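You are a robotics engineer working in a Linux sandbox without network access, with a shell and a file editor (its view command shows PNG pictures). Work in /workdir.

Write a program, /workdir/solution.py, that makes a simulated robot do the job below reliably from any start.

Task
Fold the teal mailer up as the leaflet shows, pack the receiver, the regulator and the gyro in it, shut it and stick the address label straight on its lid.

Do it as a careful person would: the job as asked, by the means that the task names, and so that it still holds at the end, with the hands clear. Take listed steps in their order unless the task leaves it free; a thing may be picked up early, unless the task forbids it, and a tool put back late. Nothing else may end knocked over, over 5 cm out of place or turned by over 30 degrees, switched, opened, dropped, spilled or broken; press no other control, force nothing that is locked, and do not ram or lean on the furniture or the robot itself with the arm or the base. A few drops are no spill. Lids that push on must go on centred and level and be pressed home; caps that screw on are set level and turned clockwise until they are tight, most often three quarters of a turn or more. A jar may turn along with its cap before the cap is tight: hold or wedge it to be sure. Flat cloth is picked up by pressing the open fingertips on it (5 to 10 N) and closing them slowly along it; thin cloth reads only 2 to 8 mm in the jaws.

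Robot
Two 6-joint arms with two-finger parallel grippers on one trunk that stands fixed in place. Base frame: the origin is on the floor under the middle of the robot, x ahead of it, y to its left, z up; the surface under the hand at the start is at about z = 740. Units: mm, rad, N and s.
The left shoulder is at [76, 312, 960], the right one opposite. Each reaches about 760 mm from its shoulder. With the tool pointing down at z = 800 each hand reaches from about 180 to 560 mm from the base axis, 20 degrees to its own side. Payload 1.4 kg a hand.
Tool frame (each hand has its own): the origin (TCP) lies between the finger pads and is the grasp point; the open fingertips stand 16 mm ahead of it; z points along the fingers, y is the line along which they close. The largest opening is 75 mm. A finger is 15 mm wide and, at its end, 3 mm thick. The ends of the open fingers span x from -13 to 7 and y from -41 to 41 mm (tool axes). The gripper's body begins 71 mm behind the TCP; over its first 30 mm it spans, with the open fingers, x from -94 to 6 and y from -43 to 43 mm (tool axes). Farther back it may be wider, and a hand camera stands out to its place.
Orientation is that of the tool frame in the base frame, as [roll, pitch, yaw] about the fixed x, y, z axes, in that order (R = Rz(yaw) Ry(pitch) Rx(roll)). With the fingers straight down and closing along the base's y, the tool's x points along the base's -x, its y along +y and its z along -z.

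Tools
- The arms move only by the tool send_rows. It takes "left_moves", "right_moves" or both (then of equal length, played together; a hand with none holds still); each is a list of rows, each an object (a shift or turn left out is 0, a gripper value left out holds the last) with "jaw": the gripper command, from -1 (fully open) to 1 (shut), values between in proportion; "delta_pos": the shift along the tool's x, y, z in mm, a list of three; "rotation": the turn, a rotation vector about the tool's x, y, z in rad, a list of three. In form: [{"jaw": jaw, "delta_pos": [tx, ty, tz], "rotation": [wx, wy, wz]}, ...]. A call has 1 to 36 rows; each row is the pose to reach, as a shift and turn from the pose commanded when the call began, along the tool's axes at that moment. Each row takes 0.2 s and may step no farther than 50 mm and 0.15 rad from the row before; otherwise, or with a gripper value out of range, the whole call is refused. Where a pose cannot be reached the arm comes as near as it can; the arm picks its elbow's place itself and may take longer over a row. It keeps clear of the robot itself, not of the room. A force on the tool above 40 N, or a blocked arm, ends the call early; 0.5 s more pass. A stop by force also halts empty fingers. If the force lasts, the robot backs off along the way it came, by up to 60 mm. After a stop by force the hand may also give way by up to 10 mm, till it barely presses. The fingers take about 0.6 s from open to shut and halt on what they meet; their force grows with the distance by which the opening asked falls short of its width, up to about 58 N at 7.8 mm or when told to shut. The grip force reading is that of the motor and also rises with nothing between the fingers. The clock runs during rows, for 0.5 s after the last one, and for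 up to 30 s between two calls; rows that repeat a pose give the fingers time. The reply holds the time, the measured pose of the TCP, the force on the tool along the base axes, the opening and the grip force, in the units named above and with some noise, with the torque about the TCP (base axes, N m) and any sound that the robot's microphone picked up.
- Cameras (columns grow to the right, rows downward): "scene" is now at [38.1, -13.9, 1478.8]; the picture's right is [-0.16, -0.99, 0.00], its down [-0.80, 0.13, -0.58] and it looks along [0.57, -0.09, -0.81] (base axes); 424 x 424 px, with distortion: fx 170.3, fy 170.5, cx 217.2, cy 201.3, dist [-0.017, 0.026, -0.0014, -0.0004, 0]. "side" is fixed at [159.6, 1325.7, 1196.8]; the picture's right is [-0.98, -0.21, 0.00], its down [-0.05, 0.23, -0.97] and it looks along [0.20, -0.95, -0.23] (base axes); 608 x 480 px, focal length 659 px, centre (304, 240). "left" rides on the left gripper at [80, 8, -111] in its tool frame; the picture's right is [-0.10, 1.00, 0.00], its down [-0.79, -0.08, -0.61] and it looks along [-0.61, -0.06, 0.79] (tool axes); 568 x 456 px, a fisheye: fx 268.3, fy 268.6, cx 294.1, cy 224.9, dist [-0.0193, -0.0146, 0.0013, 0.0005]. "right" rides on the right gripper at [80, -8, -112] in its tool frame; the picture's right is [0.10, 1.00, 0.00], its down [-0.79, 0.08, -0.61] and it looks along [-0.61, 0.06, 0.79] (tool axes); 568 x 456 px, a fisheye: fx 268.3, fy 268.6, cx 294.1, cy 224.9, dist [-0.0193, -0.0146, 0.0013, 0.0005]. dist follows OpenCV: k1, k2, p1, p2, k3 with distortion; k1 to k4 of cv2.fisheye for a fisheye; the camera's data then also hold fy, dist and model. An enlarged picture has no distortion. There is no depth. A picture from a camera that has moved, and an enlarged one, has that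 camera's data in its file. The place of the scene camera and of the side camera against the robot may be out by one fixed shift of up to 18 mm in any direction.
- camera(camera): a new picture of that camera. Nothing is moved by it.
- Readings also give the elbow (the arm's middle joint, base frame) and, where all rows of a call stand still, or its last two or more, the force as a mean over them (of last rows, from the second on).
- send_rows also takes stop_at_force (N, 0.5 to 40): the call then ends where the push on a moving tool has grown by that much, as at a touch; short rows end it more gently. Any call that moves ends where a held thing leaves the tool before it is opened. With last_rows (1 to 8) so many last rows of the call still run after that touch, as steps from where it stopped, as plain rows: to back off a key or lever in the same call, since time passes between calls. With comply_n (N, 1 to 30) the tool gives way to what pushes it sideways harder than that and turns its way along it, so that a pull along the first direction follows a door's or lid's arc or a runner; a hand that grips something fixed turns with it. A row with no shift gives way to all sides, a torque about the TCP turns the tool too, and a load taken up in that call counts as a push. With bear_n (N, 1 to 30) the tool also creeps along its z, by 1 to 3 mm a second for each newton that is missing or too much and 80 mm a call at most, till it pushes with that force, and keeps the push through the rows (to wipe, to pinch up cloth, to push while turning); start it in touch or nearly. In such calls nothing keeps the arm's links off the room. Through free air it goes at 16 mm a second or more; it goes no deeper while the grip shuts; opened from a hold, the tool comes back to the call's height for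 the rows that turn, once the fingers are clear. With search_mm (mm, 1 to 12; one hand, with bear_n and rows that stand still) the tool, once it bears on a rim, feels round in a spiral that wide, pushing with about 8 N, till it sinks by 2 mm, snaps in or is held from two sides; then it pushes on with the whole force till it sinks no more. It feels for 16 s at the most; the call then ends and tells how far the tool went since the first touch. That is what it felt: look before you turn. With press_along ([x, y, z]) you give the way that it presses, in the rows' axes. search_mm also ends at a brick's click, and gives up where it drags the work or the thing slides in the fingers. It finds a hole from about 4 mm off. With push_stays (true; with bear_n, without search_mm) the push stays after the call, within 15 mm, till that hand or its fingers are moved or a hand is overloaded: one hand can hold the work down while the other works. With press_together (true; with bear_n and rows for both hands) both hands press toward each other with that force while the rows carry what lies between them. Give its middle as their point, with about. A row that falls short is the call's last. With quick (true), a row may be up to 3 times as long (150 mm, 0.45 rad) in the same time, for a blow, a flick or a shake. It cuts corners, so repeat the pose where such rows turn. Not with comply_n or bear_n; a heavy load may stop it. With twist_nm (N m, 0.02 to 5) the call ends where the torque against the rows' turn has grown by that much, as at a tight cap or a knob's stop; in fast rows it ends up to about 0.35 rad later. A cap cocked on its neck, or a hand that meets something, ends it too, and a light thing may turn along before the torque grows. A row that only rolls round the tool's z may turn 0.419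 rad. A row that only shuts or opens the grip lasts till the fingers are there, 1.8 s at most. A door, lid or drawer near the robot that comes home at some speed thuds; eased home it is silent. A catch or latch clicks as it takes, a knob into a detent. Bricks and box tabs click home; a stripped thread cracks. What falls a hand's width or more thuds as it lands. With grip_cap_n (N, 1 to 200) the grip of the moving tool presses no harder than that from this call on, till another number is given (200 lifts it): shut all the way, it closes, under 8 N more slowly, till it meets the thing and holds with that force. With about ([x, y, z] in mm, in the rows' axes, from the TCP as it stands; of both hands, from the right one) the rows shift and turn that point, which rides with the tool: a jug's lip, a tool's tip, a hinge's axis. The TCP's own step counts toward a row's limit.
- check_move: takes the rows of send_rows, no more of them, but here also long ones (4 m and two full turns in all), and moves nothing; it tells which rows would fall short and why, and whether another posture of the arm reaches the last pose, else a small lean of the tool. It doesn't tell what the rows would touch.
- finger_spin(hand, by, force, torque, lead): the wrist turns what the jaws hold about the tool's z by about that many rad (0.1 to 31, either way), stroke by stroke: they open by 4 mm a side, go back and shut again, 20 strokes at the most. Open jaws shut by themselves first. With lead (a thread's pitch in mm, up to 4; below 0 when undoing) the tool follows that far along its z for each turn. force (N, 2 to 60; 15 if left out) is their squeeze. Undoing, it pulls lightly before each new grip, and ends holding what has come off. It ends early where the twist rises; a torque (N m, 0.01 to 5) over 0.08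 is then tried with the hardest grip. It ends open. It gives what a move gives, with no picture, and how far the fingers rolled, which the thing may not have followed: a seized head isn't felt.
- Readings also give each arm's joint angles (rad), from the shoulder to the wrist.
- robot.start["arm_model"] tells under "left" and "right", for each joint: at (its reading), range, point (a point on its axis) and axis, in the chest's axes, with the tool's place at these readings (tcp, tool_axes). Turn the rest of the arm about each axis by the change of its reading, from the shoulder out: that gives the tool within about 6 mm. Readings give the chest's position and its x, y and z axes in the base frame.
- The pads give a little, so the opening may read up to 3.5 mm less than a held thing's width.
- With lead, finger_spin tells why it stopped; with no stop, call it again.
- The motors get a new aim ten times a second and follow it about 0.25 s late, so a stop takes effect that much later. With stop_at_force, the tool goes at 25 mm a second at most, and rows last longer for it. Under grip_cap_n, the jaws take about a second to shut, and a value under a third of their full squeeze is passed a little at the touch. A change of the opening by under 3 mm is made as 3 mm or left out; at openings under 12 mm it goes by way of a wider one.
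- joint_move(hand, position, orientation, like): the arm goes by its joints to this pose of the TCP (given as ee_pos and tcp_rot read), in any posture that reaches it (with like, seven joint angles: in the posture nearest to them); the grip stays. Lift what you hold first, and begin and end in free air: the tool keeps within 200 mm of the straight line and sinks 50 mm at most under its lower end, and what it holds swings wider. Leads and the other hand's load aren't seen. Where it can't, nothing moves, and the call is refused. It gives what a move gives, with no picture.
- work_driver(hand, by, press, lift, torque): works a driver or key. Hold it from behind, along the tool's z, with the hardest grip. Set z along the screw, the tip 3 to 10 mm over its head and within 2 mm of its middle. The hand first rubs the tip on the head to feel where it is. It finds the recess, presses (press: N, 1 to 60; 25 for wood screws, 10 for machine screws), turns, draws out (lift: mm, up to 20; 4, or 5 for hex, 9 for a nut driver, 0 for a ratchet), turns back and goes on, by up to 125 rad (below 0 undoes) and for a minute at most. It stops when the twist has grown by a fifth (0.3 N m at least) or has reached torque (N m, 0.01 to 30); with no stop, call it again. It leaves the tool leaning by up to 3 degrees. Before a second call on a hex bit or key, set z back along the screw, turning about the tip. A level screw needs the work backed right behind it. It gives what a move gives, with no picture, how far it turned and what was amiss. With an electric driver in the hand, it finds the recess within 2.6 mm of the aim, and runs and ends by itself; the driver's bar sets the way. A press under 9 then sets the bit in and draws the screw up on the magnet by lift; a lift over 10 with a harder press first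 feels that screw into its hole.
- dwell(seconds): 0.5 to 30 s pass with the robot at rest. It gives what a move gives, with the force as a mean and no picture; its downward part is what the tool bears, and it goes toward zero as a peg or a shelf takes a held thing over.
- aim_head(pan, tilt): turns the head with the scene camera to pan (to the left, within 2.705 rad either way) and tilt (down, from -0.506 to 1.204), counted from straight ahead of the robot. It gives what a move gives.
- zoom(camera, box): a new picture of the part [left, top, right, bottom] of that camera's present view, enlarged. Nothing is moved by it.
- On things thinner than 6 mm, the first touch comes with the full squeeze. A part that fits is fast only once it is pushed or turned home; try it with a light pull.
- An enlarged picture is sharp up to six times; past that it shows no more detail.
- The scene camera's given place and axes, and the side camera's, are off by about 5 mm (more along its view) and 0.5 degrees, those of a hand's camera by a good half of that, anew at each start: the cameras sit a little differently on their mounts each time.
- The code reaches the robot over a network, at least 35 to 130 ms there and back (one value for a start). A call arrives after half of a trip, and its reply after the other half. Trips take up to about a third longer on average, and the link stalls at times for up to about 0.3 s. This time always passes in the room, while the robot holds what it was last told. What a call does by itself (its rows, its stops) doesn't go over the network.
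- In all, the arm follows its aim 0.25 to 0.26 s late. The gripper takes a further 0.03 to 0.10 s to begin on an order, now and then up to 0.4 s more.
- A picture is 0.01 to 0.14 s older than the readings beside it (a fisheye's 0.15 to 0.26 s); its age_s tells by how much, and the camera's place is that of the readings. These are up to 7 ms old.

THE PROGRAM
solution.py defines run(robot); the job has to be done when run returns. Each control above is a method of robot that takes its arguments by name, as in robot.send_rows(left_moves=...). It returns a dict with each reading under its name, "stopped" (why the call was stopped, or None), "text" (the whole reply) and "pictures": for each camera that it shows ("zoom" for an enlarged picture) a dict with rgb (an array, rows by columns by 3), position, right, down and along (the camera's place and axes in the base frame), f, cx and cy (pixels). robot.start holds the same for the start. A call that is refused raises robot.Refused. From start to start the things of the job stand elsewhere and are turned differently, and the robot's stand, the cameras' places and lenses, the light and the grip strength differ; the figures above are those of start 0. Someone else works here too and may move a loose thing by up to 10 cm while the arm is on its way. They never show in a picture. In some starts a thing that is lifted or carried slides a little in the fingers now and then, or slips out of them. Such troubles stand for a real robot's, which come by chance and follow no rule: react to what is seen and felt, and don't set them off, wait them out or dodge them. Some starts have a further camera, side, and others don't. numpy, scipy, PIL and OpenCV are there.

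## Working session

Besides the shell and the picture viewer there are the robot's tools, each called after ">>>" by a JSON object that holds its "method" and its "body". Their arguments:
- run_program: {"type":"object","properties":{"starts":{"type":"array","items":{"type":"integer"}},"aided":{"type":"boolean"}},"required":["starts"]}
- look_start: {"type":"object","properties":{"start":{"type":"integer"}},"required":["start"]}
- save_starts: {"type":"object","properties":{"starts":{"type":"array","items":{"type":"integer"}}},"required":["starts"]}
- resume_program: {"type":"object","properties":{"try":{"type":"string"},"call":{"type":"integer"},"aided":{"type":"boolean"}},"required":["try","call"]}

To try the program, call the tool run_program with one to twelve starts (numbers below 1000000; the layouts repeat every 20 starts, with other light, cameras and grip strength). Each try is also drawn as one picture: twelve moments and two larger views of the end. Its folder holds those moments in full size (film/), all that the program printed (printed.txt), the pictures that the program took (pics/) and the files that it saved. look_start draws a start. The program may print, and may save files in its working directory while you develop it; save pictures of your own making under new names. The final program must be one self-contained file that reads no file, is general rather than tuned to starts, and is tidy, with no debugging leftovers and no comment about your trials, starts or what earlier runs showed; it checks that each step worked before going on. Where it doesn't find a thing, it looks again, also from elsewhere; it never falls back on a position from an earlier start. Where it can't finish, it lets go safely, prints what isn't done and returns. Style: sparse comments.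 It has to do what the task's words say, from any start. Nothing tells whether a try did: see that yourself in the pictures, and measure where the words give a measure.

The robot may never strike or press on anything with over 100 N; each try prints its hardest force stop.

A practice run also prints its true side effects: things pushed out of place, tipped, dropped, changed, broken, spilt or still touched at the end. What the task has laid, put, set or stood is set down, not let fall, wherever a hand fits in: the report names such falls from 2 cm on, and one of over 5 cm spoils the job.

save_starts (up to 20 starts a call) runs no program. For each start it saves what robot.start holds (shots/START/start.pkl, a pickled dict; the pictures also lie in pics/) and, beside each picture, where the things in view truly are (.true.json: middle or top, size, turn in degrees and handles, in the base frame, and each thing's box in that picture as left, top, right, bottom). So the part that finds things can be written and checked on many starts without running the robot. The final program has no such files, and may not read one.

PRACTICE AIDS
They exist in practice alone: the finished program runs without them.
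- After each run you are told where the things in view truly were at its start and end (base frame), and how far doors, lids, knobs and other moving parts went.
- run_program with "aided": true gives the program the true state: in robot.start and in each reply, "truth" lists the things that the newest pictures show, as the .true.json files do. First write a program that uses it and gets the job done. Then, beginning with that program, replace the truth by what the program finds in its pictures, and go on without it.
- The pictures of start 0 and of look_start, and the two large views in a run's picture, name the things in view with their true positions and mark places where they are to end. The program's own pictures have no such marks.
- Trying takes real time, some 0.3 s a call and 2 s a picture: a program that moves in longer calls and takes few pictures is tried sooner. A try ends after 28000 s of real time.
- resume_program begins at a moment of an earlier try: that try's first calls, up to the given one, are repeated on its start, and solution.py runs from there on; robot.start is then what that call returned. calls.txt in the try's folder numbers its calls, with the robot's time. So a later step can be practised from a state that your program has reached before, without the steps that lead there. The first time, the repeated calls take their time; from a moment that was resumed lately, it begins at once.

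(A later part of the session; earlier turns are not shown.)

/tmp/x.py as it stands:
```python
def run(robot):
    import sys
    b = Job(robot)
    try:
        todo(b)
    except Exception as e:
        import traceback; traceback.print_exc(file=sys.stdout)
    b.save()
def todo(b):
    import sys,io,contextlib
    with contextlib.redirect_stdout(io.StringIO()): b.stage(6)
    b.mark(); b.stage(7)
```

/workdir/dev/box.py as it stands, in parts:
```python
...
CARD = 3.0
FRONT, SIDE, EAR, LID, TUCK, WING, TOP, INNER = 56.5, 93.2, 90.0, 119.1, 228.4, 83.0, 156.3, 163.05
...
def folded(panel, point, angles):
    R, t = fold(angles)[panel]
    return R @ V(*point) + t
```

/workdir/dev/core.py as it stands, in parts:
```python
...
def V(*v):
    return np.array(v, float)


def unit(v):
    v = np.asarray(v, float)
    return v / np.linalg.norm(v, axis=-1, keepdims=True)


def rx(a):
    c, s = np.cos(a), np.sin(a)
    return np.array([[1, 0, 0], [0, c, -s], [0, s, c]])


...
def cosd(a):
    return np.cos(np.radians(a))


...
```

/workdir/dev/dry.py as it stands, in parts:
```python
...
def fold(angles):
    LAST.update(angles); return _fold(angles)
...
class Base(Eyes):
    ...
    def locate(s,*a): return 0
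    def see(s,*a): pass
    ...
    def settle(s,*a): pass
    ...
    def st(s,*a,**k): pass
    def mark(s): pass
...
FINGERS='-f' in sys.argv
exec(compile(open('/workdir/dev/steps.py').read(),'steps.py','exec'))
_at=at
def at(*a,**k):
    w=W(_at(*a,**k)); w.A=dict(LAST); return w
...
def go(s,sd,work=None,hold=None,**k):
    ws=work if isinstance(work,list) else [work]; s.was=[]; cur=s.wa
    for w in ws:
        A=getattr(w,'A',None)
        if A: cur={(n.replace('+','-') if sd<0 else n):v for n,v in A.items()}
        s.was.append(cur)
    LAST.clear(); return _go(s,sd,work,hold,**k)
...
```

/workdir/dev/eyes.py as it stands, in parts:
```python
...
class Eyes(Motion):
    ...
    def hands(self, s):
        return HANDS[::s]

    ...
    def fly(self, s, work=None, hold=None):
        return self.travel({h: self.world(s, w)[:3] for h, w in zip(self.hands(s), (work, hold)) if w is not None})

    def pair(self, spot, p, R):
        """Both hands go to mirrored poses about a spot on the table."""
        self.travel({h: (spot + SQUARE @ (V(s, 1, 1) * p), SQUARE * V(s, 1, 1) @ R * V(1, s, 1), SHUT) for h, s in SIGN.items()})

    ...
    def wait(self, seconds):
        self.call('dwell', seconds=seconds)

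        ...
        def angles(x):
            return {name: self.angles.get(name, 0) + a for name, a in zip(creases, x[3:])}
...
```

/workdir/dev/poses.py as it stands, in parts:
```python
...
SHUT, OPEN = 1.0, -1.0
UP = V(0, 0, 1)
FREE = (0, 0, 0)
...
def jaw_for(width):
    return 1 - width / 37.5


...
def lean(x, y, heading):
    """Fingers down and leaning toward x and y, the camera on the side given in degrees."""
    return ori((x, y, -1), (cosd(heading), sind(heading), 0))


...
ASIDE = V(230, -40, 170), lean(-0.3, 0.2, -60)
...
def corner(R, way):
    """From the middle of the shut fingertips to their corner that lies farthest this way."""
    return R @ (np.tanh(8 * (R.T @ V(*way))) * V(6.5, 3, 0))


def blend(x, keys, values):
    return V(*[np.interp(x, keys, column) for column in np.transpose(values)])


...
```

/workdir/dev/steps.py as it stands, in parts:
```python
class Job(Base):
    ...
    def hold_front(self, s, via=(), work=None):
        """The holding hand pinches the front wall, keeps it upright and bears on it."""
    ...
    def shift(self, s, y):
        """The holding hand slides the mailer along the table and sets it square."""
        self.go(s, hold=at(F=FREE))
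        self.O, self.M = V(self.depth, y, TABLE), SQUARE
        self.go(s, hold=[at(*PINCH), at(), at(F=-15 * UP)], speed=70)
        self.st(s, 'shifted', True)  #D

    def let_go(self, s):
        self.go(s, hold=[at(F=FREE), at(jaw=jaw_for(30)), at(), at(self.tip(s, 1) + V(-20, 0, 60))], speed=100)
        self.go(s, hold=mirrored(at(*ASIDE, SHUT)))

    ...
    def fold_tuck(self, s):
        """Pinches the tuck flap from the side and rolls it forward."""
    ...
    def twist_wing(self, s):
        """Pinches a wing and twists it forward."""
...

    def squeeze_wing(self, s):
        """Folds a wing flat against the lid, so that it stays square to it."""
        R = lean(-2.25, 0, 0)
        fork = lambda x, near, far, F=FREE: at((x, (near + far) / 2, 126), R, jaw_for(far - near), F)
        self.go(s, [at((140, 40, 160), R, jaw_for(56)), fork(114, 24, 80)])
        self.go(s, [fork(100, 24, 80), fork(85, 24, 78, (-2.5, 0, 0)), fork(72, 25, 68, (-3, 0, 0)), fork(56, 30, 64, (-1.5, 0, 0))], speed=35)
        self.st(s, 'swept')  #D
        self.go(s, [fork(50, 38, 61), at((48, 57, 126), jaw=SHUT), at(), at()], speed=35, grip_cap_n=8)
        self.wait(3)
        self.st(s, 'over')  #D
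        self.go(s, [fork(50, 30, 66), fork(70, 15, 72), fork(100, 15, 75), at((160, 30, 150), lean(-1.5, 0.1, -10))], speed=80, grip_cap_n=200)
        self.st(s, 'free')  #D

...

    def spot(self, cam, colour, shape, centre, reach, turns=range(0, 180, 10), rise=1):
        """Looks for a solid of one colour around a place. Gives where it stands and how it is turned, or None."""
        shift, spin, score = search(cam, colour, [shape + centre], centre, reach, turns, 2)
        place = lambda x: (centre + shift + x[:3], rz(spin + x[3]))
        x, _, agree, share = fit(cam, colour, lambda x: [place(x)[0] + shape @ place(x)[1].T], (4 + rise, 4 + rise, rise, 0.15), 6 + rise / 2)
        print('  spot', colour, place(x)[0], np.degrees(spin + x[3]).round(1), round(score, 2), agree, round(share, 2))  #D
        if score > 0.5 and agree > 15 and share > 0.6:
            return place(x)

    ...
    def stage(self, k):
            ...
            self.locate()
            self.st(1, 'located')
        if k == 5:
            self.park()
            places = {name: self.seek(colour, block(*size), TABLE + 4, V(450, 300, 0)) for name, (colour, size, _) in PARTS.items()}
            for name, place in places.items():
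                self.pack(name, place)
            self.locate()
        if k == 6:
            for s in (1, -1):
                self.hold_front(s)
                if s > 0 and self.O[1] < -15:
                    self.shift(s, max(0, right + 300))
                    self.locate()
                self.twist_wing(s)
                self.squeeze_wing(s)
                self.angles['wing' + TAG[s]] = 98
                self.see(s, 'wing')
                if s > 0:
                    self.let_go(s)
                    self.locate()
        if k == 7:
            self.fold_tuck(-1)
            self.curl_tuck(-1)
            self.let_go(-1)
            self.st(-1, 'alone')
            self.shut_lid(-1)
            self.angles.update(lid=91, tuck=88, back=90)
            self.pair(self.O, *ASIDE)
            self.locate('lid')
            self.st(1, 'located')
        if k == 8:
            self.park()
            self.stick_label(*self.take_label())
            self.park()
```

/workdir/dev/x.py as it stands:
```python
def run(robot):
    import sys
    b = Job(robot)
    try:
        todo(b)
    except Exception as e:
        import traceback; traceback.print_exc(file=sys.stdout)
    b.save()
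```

```bash
cd /workdir; cat > dev/pl.py <<'E'
import numpy as np, itertools, sys
from math import sin, cos, radians as Rd, hypot, copysign
from scipy.optimize import minimize
HY,HZ=56.5,64.1
def pts(L,T):
    cy,cz=HY-109.3*sin(Rd(L)),HZ+109.3*cos(Rd(L)); a=Rd(L+T)
    return cy,cz,cy-56.6*sin(a),cz+56.6*cos(a)
def near(py,pz,ay,az,by,bz):
    dy,dz=by-ay,bz-az; t=min(1,max(0,((py-ay)*dy+(pz-az)*dz)/(dy*dy+dz*dz)))
    return py-ay-t*dy,pz-az-t*dz,t
KC=4.
def forces(L,T,y,z,tilt,w,wall):
    """generalised forces on L,T (N mm), hand (N), and contact info"""
    cy,cz,ty,tz=pts(L,T); sy,sz=cos(Rd(tilt)),sin(Rd(tilt)); ML=MT=Fy=Fz=0.; info=[]
    def apply(qy,qz,fy,fz,tuck,hand=True):
        nonlocal ML,MT,Fy,Fz
        ML+=(qy-HY)*fz-(qz-HZ)*fy
        if tuck: MT+=(qy-cy)*fz-(qz-cz)*fy
        if hand: Fy-=fy; Fz-=fz
    segs=((HY,HZ,cy,cz,0),(cy,cz,ty,tz,1))
    for s in (-1,1):
        o=s*(w/2+1.5); ay,az=y+o*sy-1.5*sz,z+o*sz+1.5*sy; by,bz=ay-55*sz,az+55*sy
        for p0,p1,p2,p3,k in segs:
            dy,dz,t=near(ay,az,p0,p1,p2,p3); d=hypot(dy,dz)
            if d<4.5 and 0<t<1:
                f=KC*(4.5-d)**2/3/d; apply(ay-dy,az-dz,-f*dy,-f*dz,k); info.append((s,'lt'[k],round((t*56.6 if k else (1-t)*109.3)),round(f*d,1)))
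        for qy,qz,k in ((cy,cz,0),(ty,tz,1)):
            dy,dz,t=near(qy,qz,ay,az,by,bz); d=hypot(dy,dz)
            if d<4.5:
                f=KC*(4.5-d)**2/3/d; apply(qy,qz,f*dy,f*dz,k); info.append((s,'RP'[k],round(t*55),round(f*d,1)))
    dy,dz,t=near(wall,63,cy,cz,ty,tz); d=hypot(dy,dz)
    if d<4.:
        f=KC*(4.-d)**2/3/d; apply(wall-dy,63-dz,-f*dy,-f*dz,1,False); info.append(('wall',round(f*d,1)))
    return ML,MT,Fy,Fz,info
def crease(a,amax,k,P):
    if amax<17: return k*a if a<17 else P+(17*k-P)*np.exp(-(a-17)/12)
    top=P+(17*k-P)*np.exp(-(max(a,amax)-17)/12); rest=max(0.6*amax-4.5,0) if amax>35 else (amax-17)*.92
    return top if a>=amax else top*(a-rest)/(amax-rest)
def sim(path,e=(0,0),kf=1.,Tm=93,Lm=0,show=False,stop=120,wall=-58.5,n=10):
    P=np.array(path,float); Q=[]
    for a,b in zip(P,P[1:]):
        m=int(max(np.abs((b-a)[:4]).max()/1.2,np.abs(b-a)[4:].max()*6))+1
        Q+=[(q,j==m-1) for j,q in enumerate(np.linspace(a,b,m+1)[1:])]
    L=max(0.6*Lm-4.5,0); T=0.6*Tm-4.5; y,z=P[0,0]+e[0],P[0,1]+e[1]; low=99
    for (cy,cz,tilt,w,fy,fz),key in Q:
        cy+=e[0]+7*fy; cz+=e[1]+3*fz
        for it in range(300):
            ML,MT,Fy,Fz,info=forces(L,T,y,z,tilt,w,wall)
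            gL=ML-kf*crease(L,Lm,19.5,234); gT=MT-kf*crease(T,Tm,18,222)-40*max(T-stop,0); gy=Fy+(cy-y)/7; gz=Fz+(cz-z)/3
            c=lambda v,m: max(-m,min(m,v))
            L+=c(gL*.0006,.15); T+=c(gT*.003,.3); y+=c(gy*.08,.3); z+=c(gz*.08,.3)
            if abs(gL)<4 and abs(gT)<2 and abs(gy)+abs(gz)<.06: break
        Lm,Tm=max(L,Lm),max(T,Tm)
        if show and key: print(f'L {L:.0f} T {T:.0f} off {y-cy+7*fy:.0f},{z-cz+3*fz:.0f} F {Fy:.1f},{Fz:.1f}',info)
    _,_,ty,tz=pts(L,T)
    return 'ok' if ty>wall and tz<58 else 'out' if tz<62 else 'high'
def row(l,t,d,tilt,w=None,gap=0,T0=51,ML=None,clear=0):
    """far fingertip d from the ridge; near one on the tuck's face (or tip) unless w is given"""
    A=np.array; ul,nl=A([-sin(Rd(l)),cos(Rd(l))]),A([cos(Rd(l)),sin(Rd(l))]); a=Rd(l+t)
    ut,nt=A([-sin(a),cos(a)]),A([cos(a),sin(a)]); sp=A([cos(Rd(tilt)),sin(Rd(tilt))])
    ridge=A([HY,HZ])+109.3*ul; far=ridge-d*ul+(1.5+clear)*nl; F=np.zeros(2); M=np.interp(l,(0,17,35),(0,310,245)) if ML is None else ML
    if w is None:
        w=(far-ridge-1.5*nt)@nt/(sp@nt); q=far-w*sp; r=(q-ridge)@ut; Mt=min(max(t-T0,0)*222/((T0+4.5)/.6-T0),222)
        if r>56.6: q=ridge+56.6*ut; w=(far-q)@sp+1.5; r=56.6; F=sp*Mt/abs(56.6*(sp@nt))
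        else: F=-nt*Mt/r
        q=q-A([HY,HZ]); M-=q[0]*F[1]-q[1]*F[0]
    F=F-nl*max(M,0)/(109.3-d)*(clear<=0)
    w=min(w+gap,75)
    return (*(far-sp*w/2),tilt,w,*F)
def window(path,**k):
    from multiprocessing import Pool
    E=[(ey,ez) for ez in (8,4,0,-4,-8) for ey in (-12,-8,-4,0,4,8,12)]
    with Pool(2) as p: r=p.starmap(one,[(path,e,kf,k) for e in E for kf in (.8,1.25)])
    return '   '.join(' '.join(r[14*i+2*j][:2]=='ok' and r[14*i+2*j+1]=='ok' and '.' or (r[14*i+2*j]+r[14*i+2*j+1]).replace('ok','')[0] for j in range(7)) for i in range(5))
def one(path,e,kf,k): return sim(path,e,kf,**k)
E
cat > dev/pl1.py <<'E'
from pl import *
import time
def make(T0,Le=46,d=20,t1=-20,t2=-12,d2=30,Te=114):
    top=list(row(0,T0,d,t1,75,clear=8)); up=top.copy(); up[0]-=60*sin(Rd(t1)); up[1]+=60*cos(Rd(t1))
    p=[up,top]+[row(l,T0,d,np.interp(l,(0,Le),(t1,t2)),75) for l in (0,17,32,Le)]
    p+=[row(Le,t,np.interp(t,(T0,Te),(d,d2)),np.interp(t,(T0,Te),(t2,Le-38)),T0=T0) for t in np.linspace(T0+8,Te,5)]
    p+=[row(l,Te,d2,l-38,T0=T0) for l in (60,72)]
    return p
if __name__=='__main__':
    t=time.time(); p=make(51); print(np.round(p,1)); print(sim(p,show=True),time.time()-t)
    print(window(p),time.time()-t)
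E
cd dev; python3 pl1.py
```

```text
[[ 51.3 222.6 -20.   75.    0.    0. ]
 [ 30.8 166.2 -20.   75.    0.    0. ]
 [ 22.8 166.2 -20.   75.    0.    0. ]
 [ -4.  160.9 -17.   75.   -3.3  -1. ]
 [-25.9 150.  -14.4  75.   -2.4  -1.5]
 [-43.4 135.  -12.   75.   -1.9  -2. ]
 [-28.4 130.1  -9.5  45.8  -0.6  -2.4]
 [-25.2 126.7  -5.1  42.1   2.1  -3.8]
 [-22.3 123.5  -0.7  39.4   5.   -5.5]
 [-19.4 120.6   3.6  36.7   5.5  -6.5]
 [-16.1 117.9   8.   33.4   4.4  -6.4]
 [-26.9  98.8  22.   33.4   5.8  -5.2]
 [-32.3  80.7  34.   33.4   6.8  -3.9]]
L 0 T 51 off 0,0 F 0.0,0.0 []
L 0 T 51 off 1,0 F 0.1,0.0 [(1, 'l', 19, 0.1)]
L 16 T 51 off 1,-0 F 3.4,1.0 [(1, 'l', 20, 3.5)]
L 31 T 51 off 2,0 F 2.6,1.5 [(1, 'l', 21, 3.0)]
L 45 T 51 off 1,0 F 2.0,2.0 [(1, 'l', 21, 2.8)]
L 46 T 59 off -0,-0 F 0.6,2.4 [(-1, 't', 30, 1.4), (1, 'l', 22, 1.4)]
L 49 T 66 off 2,-1 F -1.7,3.6 [(-1, 't', 19, 3.9)]
L 50 T 51 off 45,-11 F 1.5,1.8 [(-1, 'l', 35, 2.4)]
L 49 T 51 off 51,-13 F 1.8,2.0 [(-1, 'l', 47, 2.7)]
L 51 T 51 off 45,-12 F 2.0,2.5 [(-1, 'l', 48, 3.2)]
L 63 T 51 off 56,-3 F 2.1,4.1 [(-1, 'l', 57, 4.6)]
L 83 T 51 off 51,2 F 0.5,4.4 [(-1, 'l', 55, 4.4)]
out 0.5464928150177002
o o o o o h h   o o o o o o h   o o o o o o h   o o o o o o h   o o o o o o h 18.702818155288696
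```

```bash
cd /workdir; cat >> dev/pl.py <<'E'
def chord(l,t,d,r): return l-np.degrees(np.arctan2(d+r*cos(Rd(t)),r*sin(Rd(t))))
E
cat > dev/pl1.py <<'E'
from pl import *
import time
def make(T0,Le=46,d=20,t1=-20,r1=54,d2=28,r2=42,Te=114,L2=46):
    t2=chord(Le,T0,d,r1)
    top=list(row(0,T0,d,t1,75,clear=8)); up=top.copy(); up[0]-=60*sin(Rd(t1)); up[1]+=60*cos(Rd(t1))
    p=[up,top]+[row(l,T0,d,np.interp(l,(0,Le),(t1,t2)),75) for l in (0,17,32,Le)]
    for u in np.linspace(0,1,7)[1:]:
        l,t,dd,r=np.array([Le,T0,d,r1])*(1-u)+u*np.array([L2,Te,d2,r2]); p.append(row(l,t,dd,chord(l,t,dd,r),T0=T0))
    p+=[row(l,Te,d2,chord(l,Te,d2,r2-4*k)-5*k,T0=T0) for k,l in ((1,60),(2,72))]
    return p
if __name__=='__main__':
    t=time.time(); p=make(51); print(np.round(p,1)); print(sim(p,show=True),time.time()-t)
    print(window(p),time.time()-t)
    print(window(make(67),Tm=119))
    print(window(make(90),Tm=157))
E
cd dev; python3 pl1.py
```

```text
[[ 51.3 222.6 -20.   75.    0.    0. ]
 [ 30.8 166.2 -20.   75.    0.    0. ]
 [ 22.8 166.2 -20.   75.    0.    0. ]
 [ -4.4 159.6 -14.9  75.   -3.3  -1. ]
 [-26.4 147.4 -10.4  75.   -2.4  -1.5]
 [-44.  131.2  -6.1  75.   -1.9  -2. ]
 [-39.6 125.9   0.7  67.7  -0.7  -2.1]
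 [-36.5 121.3   7.3  63.9   0.6  -2.4]
 [-32.7 117.5  13.5  59.5   1.9  -2.9]
 [-28.6 114.4  19.5  54.5   3.1  -3.5]
 [-24.1 112.2  25.   49.1   3.   -3.8]
 [-19.6 110.8  30.1  43.2   2.7  -4. ]
 [-28.2  95.5  35.1  36.8   4.5  -4. ]
 [-33.2  80.8  37.5  32.5   6.7  -3.7]]
L 0 T 51 off 0,0 F 0.0,0.0 []
L 0 T 51 off 1,0 F 0.1,0.0 [(1, 'l', 19, 0.1)]
L 16 T 51 off 1,-0 F 3.4,1.0 [(1, 'l', 20, 3.5)]
L 31 T 51 off 2,0 F 2.6,1.5 [(1, 'l', 21, 3.0)]
L 45 T 51 off 1,0 F 2.0,2.0 [(1, 'l', 21, 2.8)]
L 46 T 62 off -0,-0 F 0.7,2.0 [(-1, 't', 54, 1.0), (-1, 'P', 0, 0.1), (1, 'l', 21, 1.4)]
L 46 T 72 off 0,-0 F -0.5,2.4 [(-1, 't', 52, 2.1), (1, 'l', 23, 0.7)]
L 46 T 82 off 0,-0 F -1.8,2.8 [(-1, 't', 49, 3.3), (1, 'l', 24, 0.3)]
L 47 T 92 off -0,-0 F -3.1,3.4 [(-1, 't', 47, 4.6), (1, 'l', 25, 0.4)]
L 48 T 97 off -4,-0 F -3.5,3.6 [(-1, 't', 44, 5.1), (1, 'l', 23, 1.0)]
L 50 T 102 off -8,-0 F -3.8,3.9 [(-1, 't', 40, 5.5), (1, 'l', 21, 1.6)]
L 59 T 116 off 3,-0 F -4.1,3.9 [(-1, 't', 36, 6.2), (1, 'l', 30, 3.9)]
L 69 T 121 off 6,1 F -5.9,4.0 [(-1, 't', 31, 8.0), (1, 'l', 33, 5.7)]
ok 0.4055638313293457
o h h h h h h   o o h h h h h   o o o h h h h   o o o o o h h   o o o o h h h 15.282697677612305
. . . . o h o   o . . . . h h   o . . . . h h   o . . . . . h   o . . . . . h
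. . . . . o o   . . . . . . .   . . . . . . h   . . . . . h h   . . . . . h h
```

```bash
cd /workdir; sed -i 's/^        Lm,Tm=max(L,Lm),max(T,Tm)/        Lm,Tm=max(L,Lm),max(T,Tm)\n        if not show and hypot(y-cy+7*fy,z-cz+3*fz)>32: return "slip"/' dev/pl.py; cat > dev/pl2.py <<'E'
from pl import *
import time
from multiprocessing import Pool
N='Le d r1 dt1 lm dm rm dtm l2 d2 r2 dt2 Te kF g2'.split()
X0=np.array([46,22,56,0, 46,28,52,0, 48,34,46,-5,116,1.0,0.]); SG=np.array([5,3,4,4, 4,4,4,5, 4,4,4,6,4,.12,3])
def make(x,T0):
    Le,d,r1,dt1,lm,dm,rm,dtm,l2,d2,r2,dt2,Te,kF,g2=x
    t2=chord(Le,T0,d,r1); t1=-20
    top=list(row(0,T0,d,t1,75,clear=8)); up=top.copy(); up[0]-=50*sin(Rd(t1)); up[1]+=50*cos(Rd(t1))
    p=[up,top]+[row(l,T0,d,np.interp(l,(0,Le),(t1,t2+dt1)),75) for l in (0,17,32,Le)]
    K=np.array([(Le,T0,d,r1,dt1),(lm,(T0+Te)/2,dm,rm,dtm),(l2,Te,d2,r2,dt2),(60,Te,d2,min(r2,40),dt2-3),(72,Te-2,d2,min(r2,34),dt2-6)])
    for u in (.33,.67,1,1.33,1.67,2,3,4):
        l,t,dd,r,dt=[np.interp(u,range(5),c) for c in K.T]
        q=list(row(l,t,dd,chord(l,t,dd,r),T0=T0,gap=g2*min(u/2,1))); q[2]=min(q[2]+dt,36); q[4]*=kF; q[5]*=kF; p.append(q)
    return p
ERR=[(R*cos(a)*1.2,R*sin(a)*.85) for R,ph in ((7,0),(10,.5)) for a in (np.arange(6)+ph)*np.pi/3]
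def score(x,T0):
    p=make(x,T0); return np.mean([sim(p,e,kf,Tm=(T0+4.5)/.6)=='ok' for i,e in enumerate(ERR) for kf in ((.82,1.22)[i%2],)]+[sim(p,e,(1.22,.82)[i%2],Tm=(T0+4.5)/.6)=='ok' for i,e in enumerate(ERR[:6])])
if __name__=='__main__':
    T0=float(sys.argv[1]); rng=np.random.default_rng(0); m,s=X0.copy(),SG.copy(); t=time.time()
    with Pool(2) as P:
        while time.time()-t<float(sys.argv[2]):
            X=m+s*rng.standard_normal((24,len(m))); X[:,0]=np.minimum(X[:,0],54); S=np.array(P.starmap(score,[(x,T0) for x in X])); top=X[np.argsort(-S)[:6]]
            m=.3*m+.7*top.mean(0); s=.8*s+.2*top.std(0); print(np.round([S.mean(),S.max()],2),np.round(m,1).tolist(),flush=True)
    print(window(make(m,T0),Tm=(T0+4.5)/.6)); sim(make(m,T0),show=True,Tm=(T0+4.5)/.6)
E
cd dev; python3 pl2.py 51 400
```

```text
[0.12 0.44] [46.5, 22.0, 56.5, -4.4, 46.8, 27.8, 51.3, -1.9, 47.9, 33.0, 44.7, -3.0, 117.5, 1.0, 0.9]
[0.17 0.28] [47.4, 22.6, 56.1, -5.1, 46.5, 27.5, 50.3, -1.7, 48.6, 33.4, 44.2, -1.6, 118.5, 1.0, 1.3]
[0.24 0.44] [47.1, 22.1, 55.9, -5.2, 47.5, 28.0, 48.5, -1.8, 49.1, 30.9, 43.8, -0.5, 117.8, 1.1, 0.1]
[0.26 0.44] [47.2, 22.3, 57.1, -8.0, 47.8, 28.3, 47.7, -0.5, 48.6, 30.6, 43.0, -1.4, 117.2, 1.1, 0.2]
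[0.29 0.44] [46.4, 22.1, 56.7, -8.4, 47.9, 27.4, 47.8, -0.3, 46.4, 29.4, 41.8, 0.3, 116.9, 1.2, 0.5]
o s o o o s s   o o o o . s s   o o o o . s s   o o o o s s s   o o o s s s s
L 0 T 51 off 0,0 F 0.0,0.0 []
L 0 T 51 off 1,0 F 0.1,0.0 [(1, 'l', 21, 0.1)]
L 16 T 51 off 1,-0 F 3.5,1.0 [(1, 'l', 22, 3.6)]
L 31 T 52 off 1,1 F 2.5,1.8 [(-1, 'P', 4, 0.3), (1, 'l', 22, 3.3)]
L 46 T 51 off 1,0 F 2.0,2.0 [(1, 'l', 23, 2.9)]
L 48 T 58 off 2,-1 F 1.2,2.2 [(-1, 't', 51, 0.7), (1, 'l', 29, 2.0)]
L 48 T 71 off 1,-1 F -0.6,2.4 [(-1, 't', 50, 2.2), (1, 'l', 29, 0.7)]
L 49 T 84 off 1,-2 F -2.4,2.9 [(-1, 't', 48, 3.7), (1, 'l', 29, 0.2)]
L 47 T 98 off 3,-2 F -3.3,3.3 [(-1, 't', 48, 4.7), (1, 'l', 31, 0.9)]
L 46 T 112 off 5,-3 F -2.7,3.4 [(-1, 't', 48, 4.7), (1, 'l', 33, 2.3)]
L 46 T 120 off 3,-3 F -2.6,3.7 [(-1, 't', 46, 5.1), (1, 'l', 33, 3.5)]
L 58 T 120 off 6,-1 F -3.4,3.8 [(-1, 't', 43, 5.6), (1, 'l', 36, 4.3)]
L 70 T 121 off 7,1 F -5.0,3.8 [(-1, 't', 35, 7.0), (1, 'l', 38, 5.4)]
```

```bash
cd /workdir; cp dev/steps.py dev/steps_087.py; (cd dev; sed -i 's/^X0=.*/X0=np.array([46,24,52,0, 46,28,46,0, 48,30,42,-3,114,1.0,0.]); SG=np.array([4,3,4,4, 4,4,4,5, 4,4,4,6,3,.15,2])/; s/for R,ph in ((7,0),(10,.5))/for R,ph in ((10,0),(13,.5))/' pl2.py; nohup python3 pl2.py 90 420 > pl2_90.txt 2>&1 &) ; python3 - <<'E'
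import re
s=open('/workdir/dev/steps.py').read()
a=s.index('    def squeeze_wing'); b=s.index('    def spot(')
new='''    def flatten_tuck(self, s):
        """Lays the fingers' sloping edge across the tuck flap's end and bears it down against the lid."""
        def bear(t, load=1, lift=0):
            R = lean(*blend(t, (105, 135, 165), [(-0.9, 0, -122), (-0.7, 0.3, -108), (-0.5, 0.55, -90)]))
            edge = R @ V(-0.66, 0, -0.75)
            way = unit(V(0, edge[2], -edge[1]))
            end = folded('tuck', (25, 285, 0), {'back': 90, 'lid': np.interp(t, (100, 170), (0, -10)), 'tuck': t})
            return at(end - np.interp(t, (120, 170), (22, 13)) * edge - corner(R, way) - lift * way, R, SHUT, load * np.interp(t, (50, 95), (0, 4)) * way)
        self.go(s, [at(bear(50, lift=14)[0] + V(60, 0, 20), bear(50)[1], SHUT), bear(50, lift=14)])
        self.settle(self.hands(s)[0])
        for ts in ((50, 65, 80, 95, 110), (125, 140), (155,), (172,)):  #D
            self.go(s, [bear(t) for t in ts], speed=45)
            self.st(s, ts)  #D
        self.wait(3)
        self.st(s, 'over')  #D
        self.go(s, [bear(150, 0.6), bear(125, 0.3), bear(100, 0), bear(90, 0, 18), at(bear(90, 0, 18)[0] + V(90, 0, 20))], speed=100)
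        self.st(s, 'free')  #D

    def squeeze_wing(self, s):
        """Folds a wing flat against the lid, so that it stays square to it."""
        R = lean(-3, 0, 0)
        fork = lambda x, near, far, F=FREE: at((x, (near + far) / 2, 113), R, jaw_for(far - near), F)
        self.go(s, [at((150, 40, 150), R, jaw_for(56)), fork(118, 24, 80)])
        self.go(s, [fork(100, 24, 80), fork(85, 24, 78, (-2.5, 0, 0)), fork(72, 25, 68, (-3, 0, 0)), fork(58, 30, 64, (-1.5, 0, 0))], speed=35)
        self.st(s, 'swept')  #D
        self.go(s, [fork(53, 38, 61), at((51, 57, 113), jaw=SHUT), at(), at()], speed=35, grip_cap_n=8)
        self.wait(3)
        self.st(s, 'over')  #D
        self.go(s, [fork(53, 30, 66), fork(70, 15, 72), fork(110, 15, 75), at((170, 30, 150), lean(-1.5, 0.1, -10))], speed=80, grip_cap_n=200)
        self.st(s, 'free')  #D

    def hold_side(self, s):
        """The holding hand feels for a side wall's top corner, takes it between its fingertips and bears on it."""
        R = rx(0.2) @ lean(1.2, 0, -90)
        span = R[:, 1] * np.sign(R[2, 1])
        seat = lambda out, z, width, F=FREE: at(V(-SIDE - CARD / 2 - out, 5, z) + span * width / 2, R, jaw_for(width), F)
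        self.fly(s, hold=seat(50, 110, 22))
        self.go(s, hold=seat(12, 57, 22))
        self.settle(self.hands(s)[1])
        self.go(s, hold=seat(-4, 57, 22), speed=20)
        self.st(s, 'beside', True)  #D
        self.go(s, hold=[seat(-3, 64, 9), at(), seat(-2, 60, 9), seat(0, 60, 9, (1.5, 0, -20))], speed=15)
        self.st(s, 'holds', True)  #D

    def straddle(self, l, t, d, r, width=None, force=1, tilt=None):
        """One fingertip on the lid and one on the tuck flap, d and r from the crease between them."""
        (P, a), (Q, b) = (fold({'back': 90, 'lid': l, 'tuck': t})[n] for n in ('lid', 'tuck'))
        far, near = P @ V(0, TUCK - d, 0) + a, Q @ V(0, TUCK + r, 0) + b
        chord = far - near
        B = rx(np.arctan2(chord[2], chord[1]) if tilt is None else np.radians(tilt))
        bend = 0 if width else 3.3 * (t - 90) / r
        push = (np.interp(l, (0, 17, 35), (0, 310, 245)) - bend * (r + 109 * cosd(t))) / (109 - d)
        width = width or np.linalg.norm(chord)
        R = B @ lean(-np.interp(l, (50, 70), (0.9, 0.65)), 0, 0)
        return at(far + B @ V(0, -width / 2, 4.3), R, jaw_for(width), force * (bend * Q[:, 2] + push * P[:, 2]))

    def shut_lid(self, s):
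        straddle = self.straddle
        start = straddle(-4, 90, 24, 50, 75, 0, -12)
        self.fly(s, at(start[0] + V(60, 10, 60), start[1], OPEN))
        self.go(s, [at(start[0] + V(25, 6, 35)), start])
        self.settle(self.hands(s)[0])
        self.st(s, 'astride', True)  #D
        for way in (((0, 90, 24, 50, 75, 1, -12), (17, 90, 24, 50, 75, 1, -8)), ((32, 90, 24, 50, 75, 1, 4), (46, 90, 24, 50, 75, 1, 18)),
                    ((46, 92, 25, 50), (46, 103, 28, 46), (48, 114, 30, 42)), ((60, 114, 30, 38),), ((70, 112, 30, 33),)):
            self.go(s, [straddle(*w) for w in way], speed=35)
            self.st(s, way[-1][:2], True)  #D
        self.go(s, straddle(75, 100, 28, 0, 58, 1.3, 18), speed=35)
        self.st(s, 'opened')  #D
        self.go(s, straddle(90, 100, 26, 0, 62, 1.5, 8), speed=35)
        self.st(s, 'down')  #D
        self.go(s, at(F=-10 * UP))
        self.wait(2)
        self.st(s, 'pressed', True)  #D
        self.go(s, [at(F=FREE), at((20, -60, 120))], [at(F=FREE), at((-130, 0, 110))], speed=60)
        self.st(s, 'free')  #D

'''
s=s[:a]+new+s[b:]
a=s.index('        if k == 6:'); b=s.index('        if k == 8:')
s=s[:a]+'''        if k == 6:
            self.hold_front(1)
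            if self.O[1] < -15:
                self.shift(1, max(0, right + 300))
                self.locate()
            self.twist_wing(1)
            self.go(1, at(*ASIDE))
            self.let_go(1)
            self.angles['wing+'] = 63
            self.locate()
            self.hold_front(-1)
            self.twist_wing(-1)
            self.fold_tuck(-1)
            self.mark()
            self.flatten_tuck(-1)
            self.squeeze_wing(-1)
            self.let_go(-1)
            self.angles.update({'wing-': 98, 'tuck': 92})
            self.locate()
            self.hold_front(1)
            self.squeeze_wing(1)
            self.let_go(1)
            self.angles['wing+'] = 98
            self.locate('lid')
            self.see(1, 'wings')
        if k == 7:
            self.hold_side(1)
            self.shut_lid(1)
            self.angles.update(lid=91, tuck=88, back=90)
            self.pair(self.O, *ASIDE)
            self.locate('lid')
            self.st(1, 'located')
'''+s[b:]
open('/workdir/dev/steps.py','w').write(s)
E
cat dev/dry.py; cat dev/d5.py; cat dev/d4.py
```

```text
"""dry run: steps against a fake robot; prints the tightest clearances of each call"""
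import sys; sys.path.insert(0,'/workdir/dev')
exec(open('/workdir/dev/geo.py').read())
from lay import truth
exec(open('/workdir/dev/sight.py').read()+open('/workdir/dev/poses.py').read()+open('/workdir/dev/eyes.py').read())
LAST={}
_fold=fold
def fold(angles):
    LAST.update(angles); return _fold(angles)
class W(tuple): pass
_S={}
def cloud(A):
    k=tuple(sorted((n,round(float(v))) for n,v in A.items()))
    if k not in _S:
        if 'flat' not in _S: _S['flat']=sheet({},5)
        F=_fold(A); P={n:v@F[n][0].T+F[n][1] for n,v in _S['flat'].items()}
        Q=np.vstack(list(P.values()))
        if 'tip' in A: c=V(0,-FRONT,0); Q=np.vstack([v if n.startswith('front') else (v-c)@rx(np.radians(A['tip'])).T+c for n,v in P.items()])
        _S[k]=(cKDTree(Q),np.concatenate([[n]*len(v) for n,v in P.items()]))
    return _S[k]
def things(n):
    T=truth(n); P=np.array([T[k]['centre'] for k in ('receiver','regulator','gyro')]); d=np.linalg.svd(P[:,:2]-P[:,:2].mean(0))[2][0]; l=T['address label']; L=rz(np.radians(l['yaw']))
    B={'tray':(V(*P.mean(0)[:2],746),rz(np.arctan2(d[1],d[0])),V(125,70,6)),'feeder':(V(*l['centre'][:2],777.5)+L@V(0,48,0),L,V(60,59,37.5)),'label':(V(*l['centre']),L,V(42,35,1)),
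       'leaflet':(V(LAY[n][0]+[365,366,295,335,333,295,358,322,335,365,338,330,320,312,322,327,335,375,345,318][n],LAY[n][1]-20,740)+ry(np.radians(35))@V(0,0,150),ry(np.radians(35)),V(2,250,150))}
    for k in ('receiver','regulator','gyro','sunscreen'):
        if k in T: B[k]=(V(*T[k]['centre']),rz(np.radians(T[k]['yaw'])),V(*T[k]['size'])/2)
    return B
def apart(P,B): return np.linalg.norm(np.maximum(np.abs((P-B[0])@B[1])-B[2],0),axis=1).min()
class Base(Eyes):
    verbose=True; slack=.6; picking=False
    def __init__(s,n):
        L=LAY[n]; s.B=things(n); s.truth=truth(n); s.angles={}; s.worst={}
        s.arm={h:Arm(h) for h in HANDS}; s.O,s.M=frame(*L); s.A={}; s.w={h:75 for h in HANDS}; s.time=0; s.rows=[]; s.draw=[]; s.wa={}; s.clicks=2
        for h,a in s.arm.items():
            a.q=a.goal=a.drive=a.ik(V(315,-250*a.sign,957),ori((0,0,-1),(-1,0,0)))[0]; a.sent=a.read=a.fk(a.q)
    def pose(s,h): return s.aim(h)
    def locate(s,*a): return 0
    def see(s,*a): pass
    def lab(s,*a): pass
    def settle(s,*a): pass
    def pinches(s,*a): return True
    def hand_view(s,*a): pass
    def calibrate(s): return True
    def scene_view(s,*a): pass
    def survey(s):
        s.edge=min(P[...,0].min() for P in mailer(s.O,s.M,{})); g=np.stack(np.meshgrid(np.arange(s.edge+10,800,5),np.arange(-520,520,5),740.),-1).reshape(-1,3); ok=g[:,0]>s.B['leaflet'][0][0]-86
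        for k,B in s.B.items():
            if k!='leaflet': ok|=(np.abs((g-B[0])@B[1])[:,:2]<B[2][:2]).all(1)
        s.taken=g[ok]
    def st(s,*a,**k): pass
    def mark(s): pass
    def lk(s,*a): pass
    def width(s,h): return s.w[h]
    def call(s,name,**k): s.time+=k.get('seconds',0)+.2
    def move(s,paths,*a,**k):
        n=max(len(w) for w in paths.values()); s.ways=None
        for i in range(n):
            s.wa=s.was[i] if getattr(s,'was',None) and i<len(s.was) else s.wa
            Motion.move(s,{h:[w[min(i,len(w)-1)]] for h,w in paths.items()},*a,**k)
        s.was=None; s.time+=.7; s.report(); return True
    def travel(s,*a,**k): Motion.travel(s,*a,**k); s.time+=.7; s.report(); return True
    def play(s,steps,**k):
        n=len(next(iter(steps.values()))); s.time+=.2*n
        for i in range(n):
            D={}
            for h,seq in steps.items():
                a=s.arm[h]; q,jaw,F=seq[i]; a.q=a.goal=q; a.push=F
                if jaw is not None: s.w[h]=(1-jaw)*37.5
            if i==n-1 or i%3==2: s.look_over(list(steps),i==n-1)
        return True
    def look_over(s,hs,end):
        T,names=cloud({**s.A,**s.wa}); H={}; R=s.rows
        for h,a in s.arm.items():
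            P=parts(a,a.q,s.w[h]); H[h]={n:(v-s.O)@s.M for n,v in P.items()}
            if h in hs:
                m=np.minimum(a.q-a.LOW,a.HIGH-a.q); R.append((h[0]+' m',np.degrees(m.min()),f'j{m.argmin()+1}')); R.append((h[0]+' elbow',np.degrees(a.q[2]-a.LOW[2]),''))
                d=a.q+a.give(a.q,a.push)
                R.append((h[0]+' plank',min(plank(np.vstack(list(x.values()))) for x in (P,parts(a,d,s.w[h]))),''))
                Q=np.vstack(list(P.values())); R+=[(h[0]+' obst '+k,apart(v,B),n) for k,B in s.B.items() if apart(Q[::20],B)<70 for n,v in P.items() if not(n=='finger' and (k=='label' or k=='tray' and s.picking))]
            for n,v in H[h].items():
                if s.O[2]>750: continue
                if not end and s.wa: continue
                d,i=T.query(v,distance_upper_bound=14)
                for nm in set(names[i[d<14]]):
                    if n!='finger' or FINGERS: R.append((f'{h[0]} {n}:{nm}',d[d<14][names[i[d<14]]==nm].min()-1.5,''))
                R.append((f'{h[0]} {n}:table',v[:,2].min()+(15 if n=='finger' else 0),'') ) if n!='finger' or (h in hs and a.push[2]>-1) else None
        Q=T.data[::7]@s.M.T+s.O; R+=[('card '+k,apart(Q,B),'') for k,B in s.B.items() if s.O[2]<750]
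        C={h:np.vstack(list(parts(a,a.q+a.give(a.q,a.push),s.w[h]).values())) for h,a in s.arm.items()}; R.append(('cgap',cKDTree(C['left'][::2]).query(C['right'][::2],distance_upper_bound=60)[0].min(),''))
        Ql=np.vstack(list(H['left'].values()))[::2]; R.append(('gap',cKDTree(Ql).query(np.vstack(list(H['right'].values()))[::2],distance_upper_bound=60)[0].min(),'')); s.H=H
    def report(s):
        f=sys._getframe(2)
        while f.f_code.co_name in ('go','fly','press','both'): f=f.f_back
        B={}
        for k,v,t in s.rows:
            if k not in B or v<B[k][0]: B[k]=(v,t)
        lim=lambda k: 18 if k.endswith(' m') else 40 if 'elbow' in k else 30 if 'plank' in k else 40 if k=='cgap' else 20 if k=='gap' or 'table' in k or 'obst' in k else 2 if 'finger' in k or 'card' in k else 9
        o=' '.join(f'{k}={v:.0f}{t}' for k,(v,t) in B.items() if v<lim(k))
        for k,(v,t) in B.items():
            if v<lim(k)*s.slack and 'finger' not in k and v<s.worst.get(k,(999,))[0]: s.worst[k]=(v,t,f'{f.f_code.co_name}:{f.f_lineno}')
        if o and s.verbose: print(f'  {f.f_code.co_name}:{f.f_lineno}',o)
        s.rows=[]
    def sumup(s): o=' '.join(f'{k}={v:.0f}{t}@{w}' for k,(v,t,w) in s.worst.items()); s.worst={}; return o
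    def pic(s,tag=''):
        ims=[]; T,_=cloud({**s.A,**s.wa})
        for A in (V([1,0,0],[0,-1,0],[0,0,1]),V([1,0,0],[0,0,-1],[0,-1,0]),V([0,1,0],[0,0,-1],[1,0,0])):
            im=np.full((330,420,3),255,np.uint8); L=[(T.data,(150,150,0))]+[(v,{'finger':(0,0,200),'cam':(0,160,0)}.get(n,(60,60,60) if k=='right' else (160,100,100))) for k in s.H for n,v in s.H[k].items() if n!='fore']
            Q=np.vstack([v@A.T for v,c in L]); C=np.vstack([np.tile(c,(len(v),1)) for v,c in L]); o=Q[:,2].argsort(); u=(Q[o,:2]*.85+[210,165 if A[2,2] else 310]).astype(int); ok=(u>=0).all(1)&(u<[420,330]).all(1)
            im[u[ok,1],u[ok,0]]=C[o][ok]; cv2.putText(im,tag,(3,12),0,.4,(0,0,0)); ims.append(im)
        s.draw.append(np.hstack(ims))
FINGERS='-f' in sys.argv
exec(compile(open('/workdir/dev/steps.py').read(),'steps.py','exec'))
_at=at
def at(*a,**k):
    w=W(_at(*a,**k)); w.A=dict(LAST); return w
_go=Job.go
def go(s,sd,work=None,hold=None,**k):
    ws=work if isinstance(work,list) else [work]; s.was=[]; cur=s.wa
    for w in ws:
        A=getattr(w,'A',None)
        if A: cur={(n.replace('+','-') if sd<0 else n):v for n,v in A.items()}
        s.was.append(cur)
    LAST.clear(); return _go(s,sd,work,hold,**k)
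Job.go=go
_grip=Job.grip
def grip(s,back,front=0,*a,**k):
    w=_grip(s,back,front,*a,**k); w.A['tip']=front; LAST['tip']=front; return w
Job.grip=grip
def done(b,**A): b.A.update({k.replace('_',' ').replace('P','+').replace('N','-'):v for k,v in A.items()}); b.wa={}; LAST.clear()

def spot(s,cam,colour,shape,centre,*a,**k):
    n={'green':'receiver','blue':'regulator','yellow':'gyro','white':'address label'}[colour]; t=s.truth[n]
    return V(*t['centre'][:2],centre[2]),rz(np.radians(t['yaw']))
Job.spot=spot
_put=Job.put; _pick=Job.pick
def pick(s,name,*a):
    s.B.pop(name); s.picking=True; s.width=lambda h:PARTS[name][1][1]; r=_pick(s,name,*a); s.picking=False; del s.width; return r
def put(s,name,*a):
    s.width=lambda h:PARTS[name][1][1]; _put(s,name,*a); del s.width; s.truth[name]['centre']=s.O
Job.put=put; Job.pick=pick
def after(name,f):
    old=getattr(Job,name)
    def g(s,*a,**k):
        LAST.clear(); r=old(s,*a,**k); s.A.update(f(s,*a) or {}); s.wa={}; LAST.clear(); return r
    setattr(Job,name,g)
_cb=Job.press
def press(s,*a,**k):
    for w in k.get('work') if isinstance(k.get('work'),list) else []: w.A={}
    return _cb(s,*a,**k)
Job.press=press
after('choose_start',lambda s:{})
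after('break_front',lambda s,sd:{'front':26,'back':45,'wing'+TAG[sd]:0})
after('crease_front',lambda s,*a:{'front':85}); after('crease_back',lambda s,*a:{'back':86})
after('fold_ear',lambda s,sd,w:{w+' ear'+TAG[sd]:86})
after('roll_side',lambda s,sd:WALLS[sd]); after('twist_wing',lambda s,sd:{'wing'+TAG[sd]:67}); after('squeeze_wing',lambda s,sd:{'wing'+TAG[sd]:98})
after('fold_tuck',lambda s,sd:{'tuck':52}); after('curl_tuck',lambda s,sd:{'tuck':114,'lid':2,'back':90}); after('shut_lid',lambda s,sd:{'tuck':90,'lid':90,'back':90}); after('label_grasp',lambda *a:{})
Job.seat=(lambda old:lambda s,sd:old(s,sd) or True)(Job.seat)
from dry import *
import io,contextlib
n=int(sys.argv[1]); b=Job(n); b.verbose=False
for k in range(int(max(sys.argv[2]))+1):
    b.verbose=str(k) in sys.argv[2]
    if b.verbose: b.stage(k)
    else:
        with contextlib.redirect_stdout(io.StringIO()): b.stage(k)
from dry import *
import io,contextlib
for n in map(int,sys.argv[1].split(',')):
    b=Job(n); b.verbose=False; b.slack=.6; print('==',n,LAY[n],end=' ')
    for k in range(int(max(sys.argv[2]))+1):
        with contextlib.redirect_stdout(io.StringIO()) as f: b.stage(k)
        o=b.sumup()+''.join(l for l in f.getvalue().replace('np.float64','').split('\n') if l.startswith(('label','start')))
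        if o and str(k) in sys.argv[2]: print('  ',k,o)
    print('   time',round(b.time))
```

```bash
cd /workdir; sed -i "s/after('curl_tuck',lambda s,sd:{'tuck':114,'lid':2,'back':90})/after('flatten_tuck',lambda s,sd:{'tuck':92,'lid':0})/" dev/dry.py; python3 dev/d5.py 4 67 -f | cut -c1-220
```

```text
  hold_front:179 l finger:front=0 l finger:top-=1
  shift:262 l finger:front=0 l finger:top-=1
  shift:264 l finger:front=0 l finger:top-=1
  twist_wing:303 l finger:front=0 l finger:top-=1
  twist_wing:304 l finger:front=0 l finger:top-=1 r finger:wing+=-1
  twist_wing:307 r finger:wing+=-1 l finger:front=0 l finger:top-=1 gap=16
  twist_wing:310 r finger:wing+=-1 l finger:front=0 l finger:top-=1
  stage:638 l finger:front=0 l finger:top-=1
  let_go:268 l finger:front=0 l finger:top-=1
  hold_front:179 r finger:front=0 r finger:top+=1
  twist_wing:303 r finger:front=0 r finger:top+=1
  twist_wing:304 r finger:front=0 r finger:top+=1 l finger:wing-=-1
  twist_wing:307 r finger:front=0 r finger:top+=1 l finger:wing-=-1 gap=15
  twist_wing:310 r finger:front=0 r finger:top+=1 l finger:wing-=-1
  fold_tuck:287 r finger:front=0 r finger:top+=1
  fold_tuck:288 r finger:front=0 r finger:top+=1 l finger:tuck=-1
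  fold_tuck:291 r finger:front=0 r finger:top+=1 l m=4j4 l finger:tuck=-1 l finger:wing-=2
  fold_tuck:294 r finger:front=0 r finger:top+=1 l finger:tuck=-1
  flatten_tuck:321 r finger:front=0 r finger:top+=1
  flatten_tuck:324 r finger:front=0 r finger:top+=1 l finger:tuck=-0
  flatten_tuck:324 r finger:front=0 r finger:top+=1 l finger:lid=2 l finger:tuck=0 l body:wing-=6
  flatten_tuck:324 r finger:front=0 r finger:top+=1 l finger:lid=1 l finger:tuck=1 l body:wing-=5
  flatten_tuck:324 r finger:front=0 r finger:top+=1 l finger:lid=0 l finger:tuck=-0 l body:lid=8 l body:wing-=1
  flatten_tuck:328 r finger:front=0 r finger:top+=1 l finger:lid=-1 l finger:tuck=0 l body:wing-=5
  squeeze_wing:335 r finger:front=0 r finger:top+=1 l m=16j5
  squeeze_wing:336 r finger:front=0 r finger:top+=1 l m=17j5 l finger:wing-=-1 l finger:lid=-1
  squeeze_wing:338 r finger:front=0 r finger:top+=1 l finger:lid=-1 l finger:wing-=-1
  squeeze_wing:341 r finger:front=0 r finger:top+=1 l m=17j5 l finger:lid=-1 l finger:wing-=-0
  let_go:268 r finger:front=0 r finger:top+=1
  hold_front:179 l finger:front=0 l finger:top-=1
  squeeze_wing:335 r m=16j5 l finger:front=0 l finger:top-=1
  squeeze_wing:336 r m=17j5 r finger:wing+=-1 l finger:front=0 l finger:top-=1 r finger:lid=-1
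  squeeze_wing:338 r finger:wing+=-1 r finger:lid=-1 l finger:front=0 l finger:top-=1
  squeeze_wing:341 r m=17j5 r finger:wing+=-1 r finger:lid=-1 l finger:front=0 l finger:top-=1
  let_go:268 l finger:front=0 l finger:top-=1
  hold_side:352 l finger:outer-=-1
  hold_side:354 l finger:outer-=-1 l finger:top-=-0 l finger:inner-=0
  shut_lid:372 r m=17j4 l finger:inner-=2 l finger:outer-=0 l finger:top-=1
  shut_lid:373 l finger:inner-=2 l finger:outer-=0 l finger:top-=1 r finger:lid=1
  shut_lid:378 r finger:lid=1 l finger:inner-=2 l finger:outer-=0 l finger:top-=1
  shut_lid:378 r finger:lid=1 l finger:inner-=2 l finger:outer-=0 l finger:top-=1
  shut_lid:378 r finger:lid=1 r finger:tuck=1 l finger:inner-=2 l finger:outer-=0 l finger:top-=1
  shut_lid:378 r finger:lid=1 l finger:inner-=2 l finger:outer-=0 l finger:top-=1
  shut_lid:378 r finger:lid=1 l finger:inner-=2 l finger:outer-=0 l finger:top-=1
  shut_lid:380 r finger:lid=2 l finger:inner-=2 l finger:outer-=0 l finger:top-=1
  shut_lid:382 r finger:lid=2 l finger:inner-=2 l finger:outer-=0 l finger:top-=1
  shut_lid:384 r finger:lid=2 l finger:inner-=2 l finger:outer-=0 l finger:top-=1
  shut_lid:387 r finger:lid=2 l finger:inner-=2 l finger:outer-=0 l finger:top-=1
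```

```bash
cd /workdir; python3 - <<'E'
s=open('/workdir/dev/steps.py').read()
s=s.replace("(105, 135, 165), [(-0.9, 0, -122), (-0.7, 0.3, -108), (-0.5, 0.55, -90)]","(100, 128, 165), [(-0.9, 0, -122), (-0.6, 0.35, -106), (-0.33, 0.72, -90)]").replace("folded('tuck', (25, 285, 0), {'back': 90, 'lid': np.interp","folded('tuck', (25, 285, 0), {'back': 90, 'lid': np.interp")
open('/workdir/dev/steps.py','w').write(s)
E
python3 dev/d5.py 4 6 -f | grep flatten | cut -c1-220; cat dev/pl2_90.txt; ./mk "dev/x.py dev/x1.py" 83 227 4; cat > dev/x1.py <<'E'
def todo(b):
    b.stage(6); b.mark(); b.stage(7)
E
./mk "dev/x.py dev/x1.py" 83 227 4
```

```text
  flatten_tuck:321 r finger:front=0 r finger:top+=1
  flatten_tuck:324 r finger:front=0 r finger:top+=1 l finger:tuck=-0
  flatten_tuck:324 r finger:front=0 r finger:top+=1 l finger:tuck=0
  flatten_tuck:324 r finger:front=0 r finger:top+=1 l finger:tuck=0
  flatten_tuck:324 r finger:front=0 r finger:top+=1 l finger:tuck=1
  flatten_tuck:328 r finger:front=0 r finger:top+=1 l finger:tuck=0
[0.74 0.94] [47.4, 23.4, 52.9, -2.8, 46.4, 27.5, 45.2, 1.3, 47.8, 28.9, 40.1, -2.9, 115.6, 1.0, -0.4]
```

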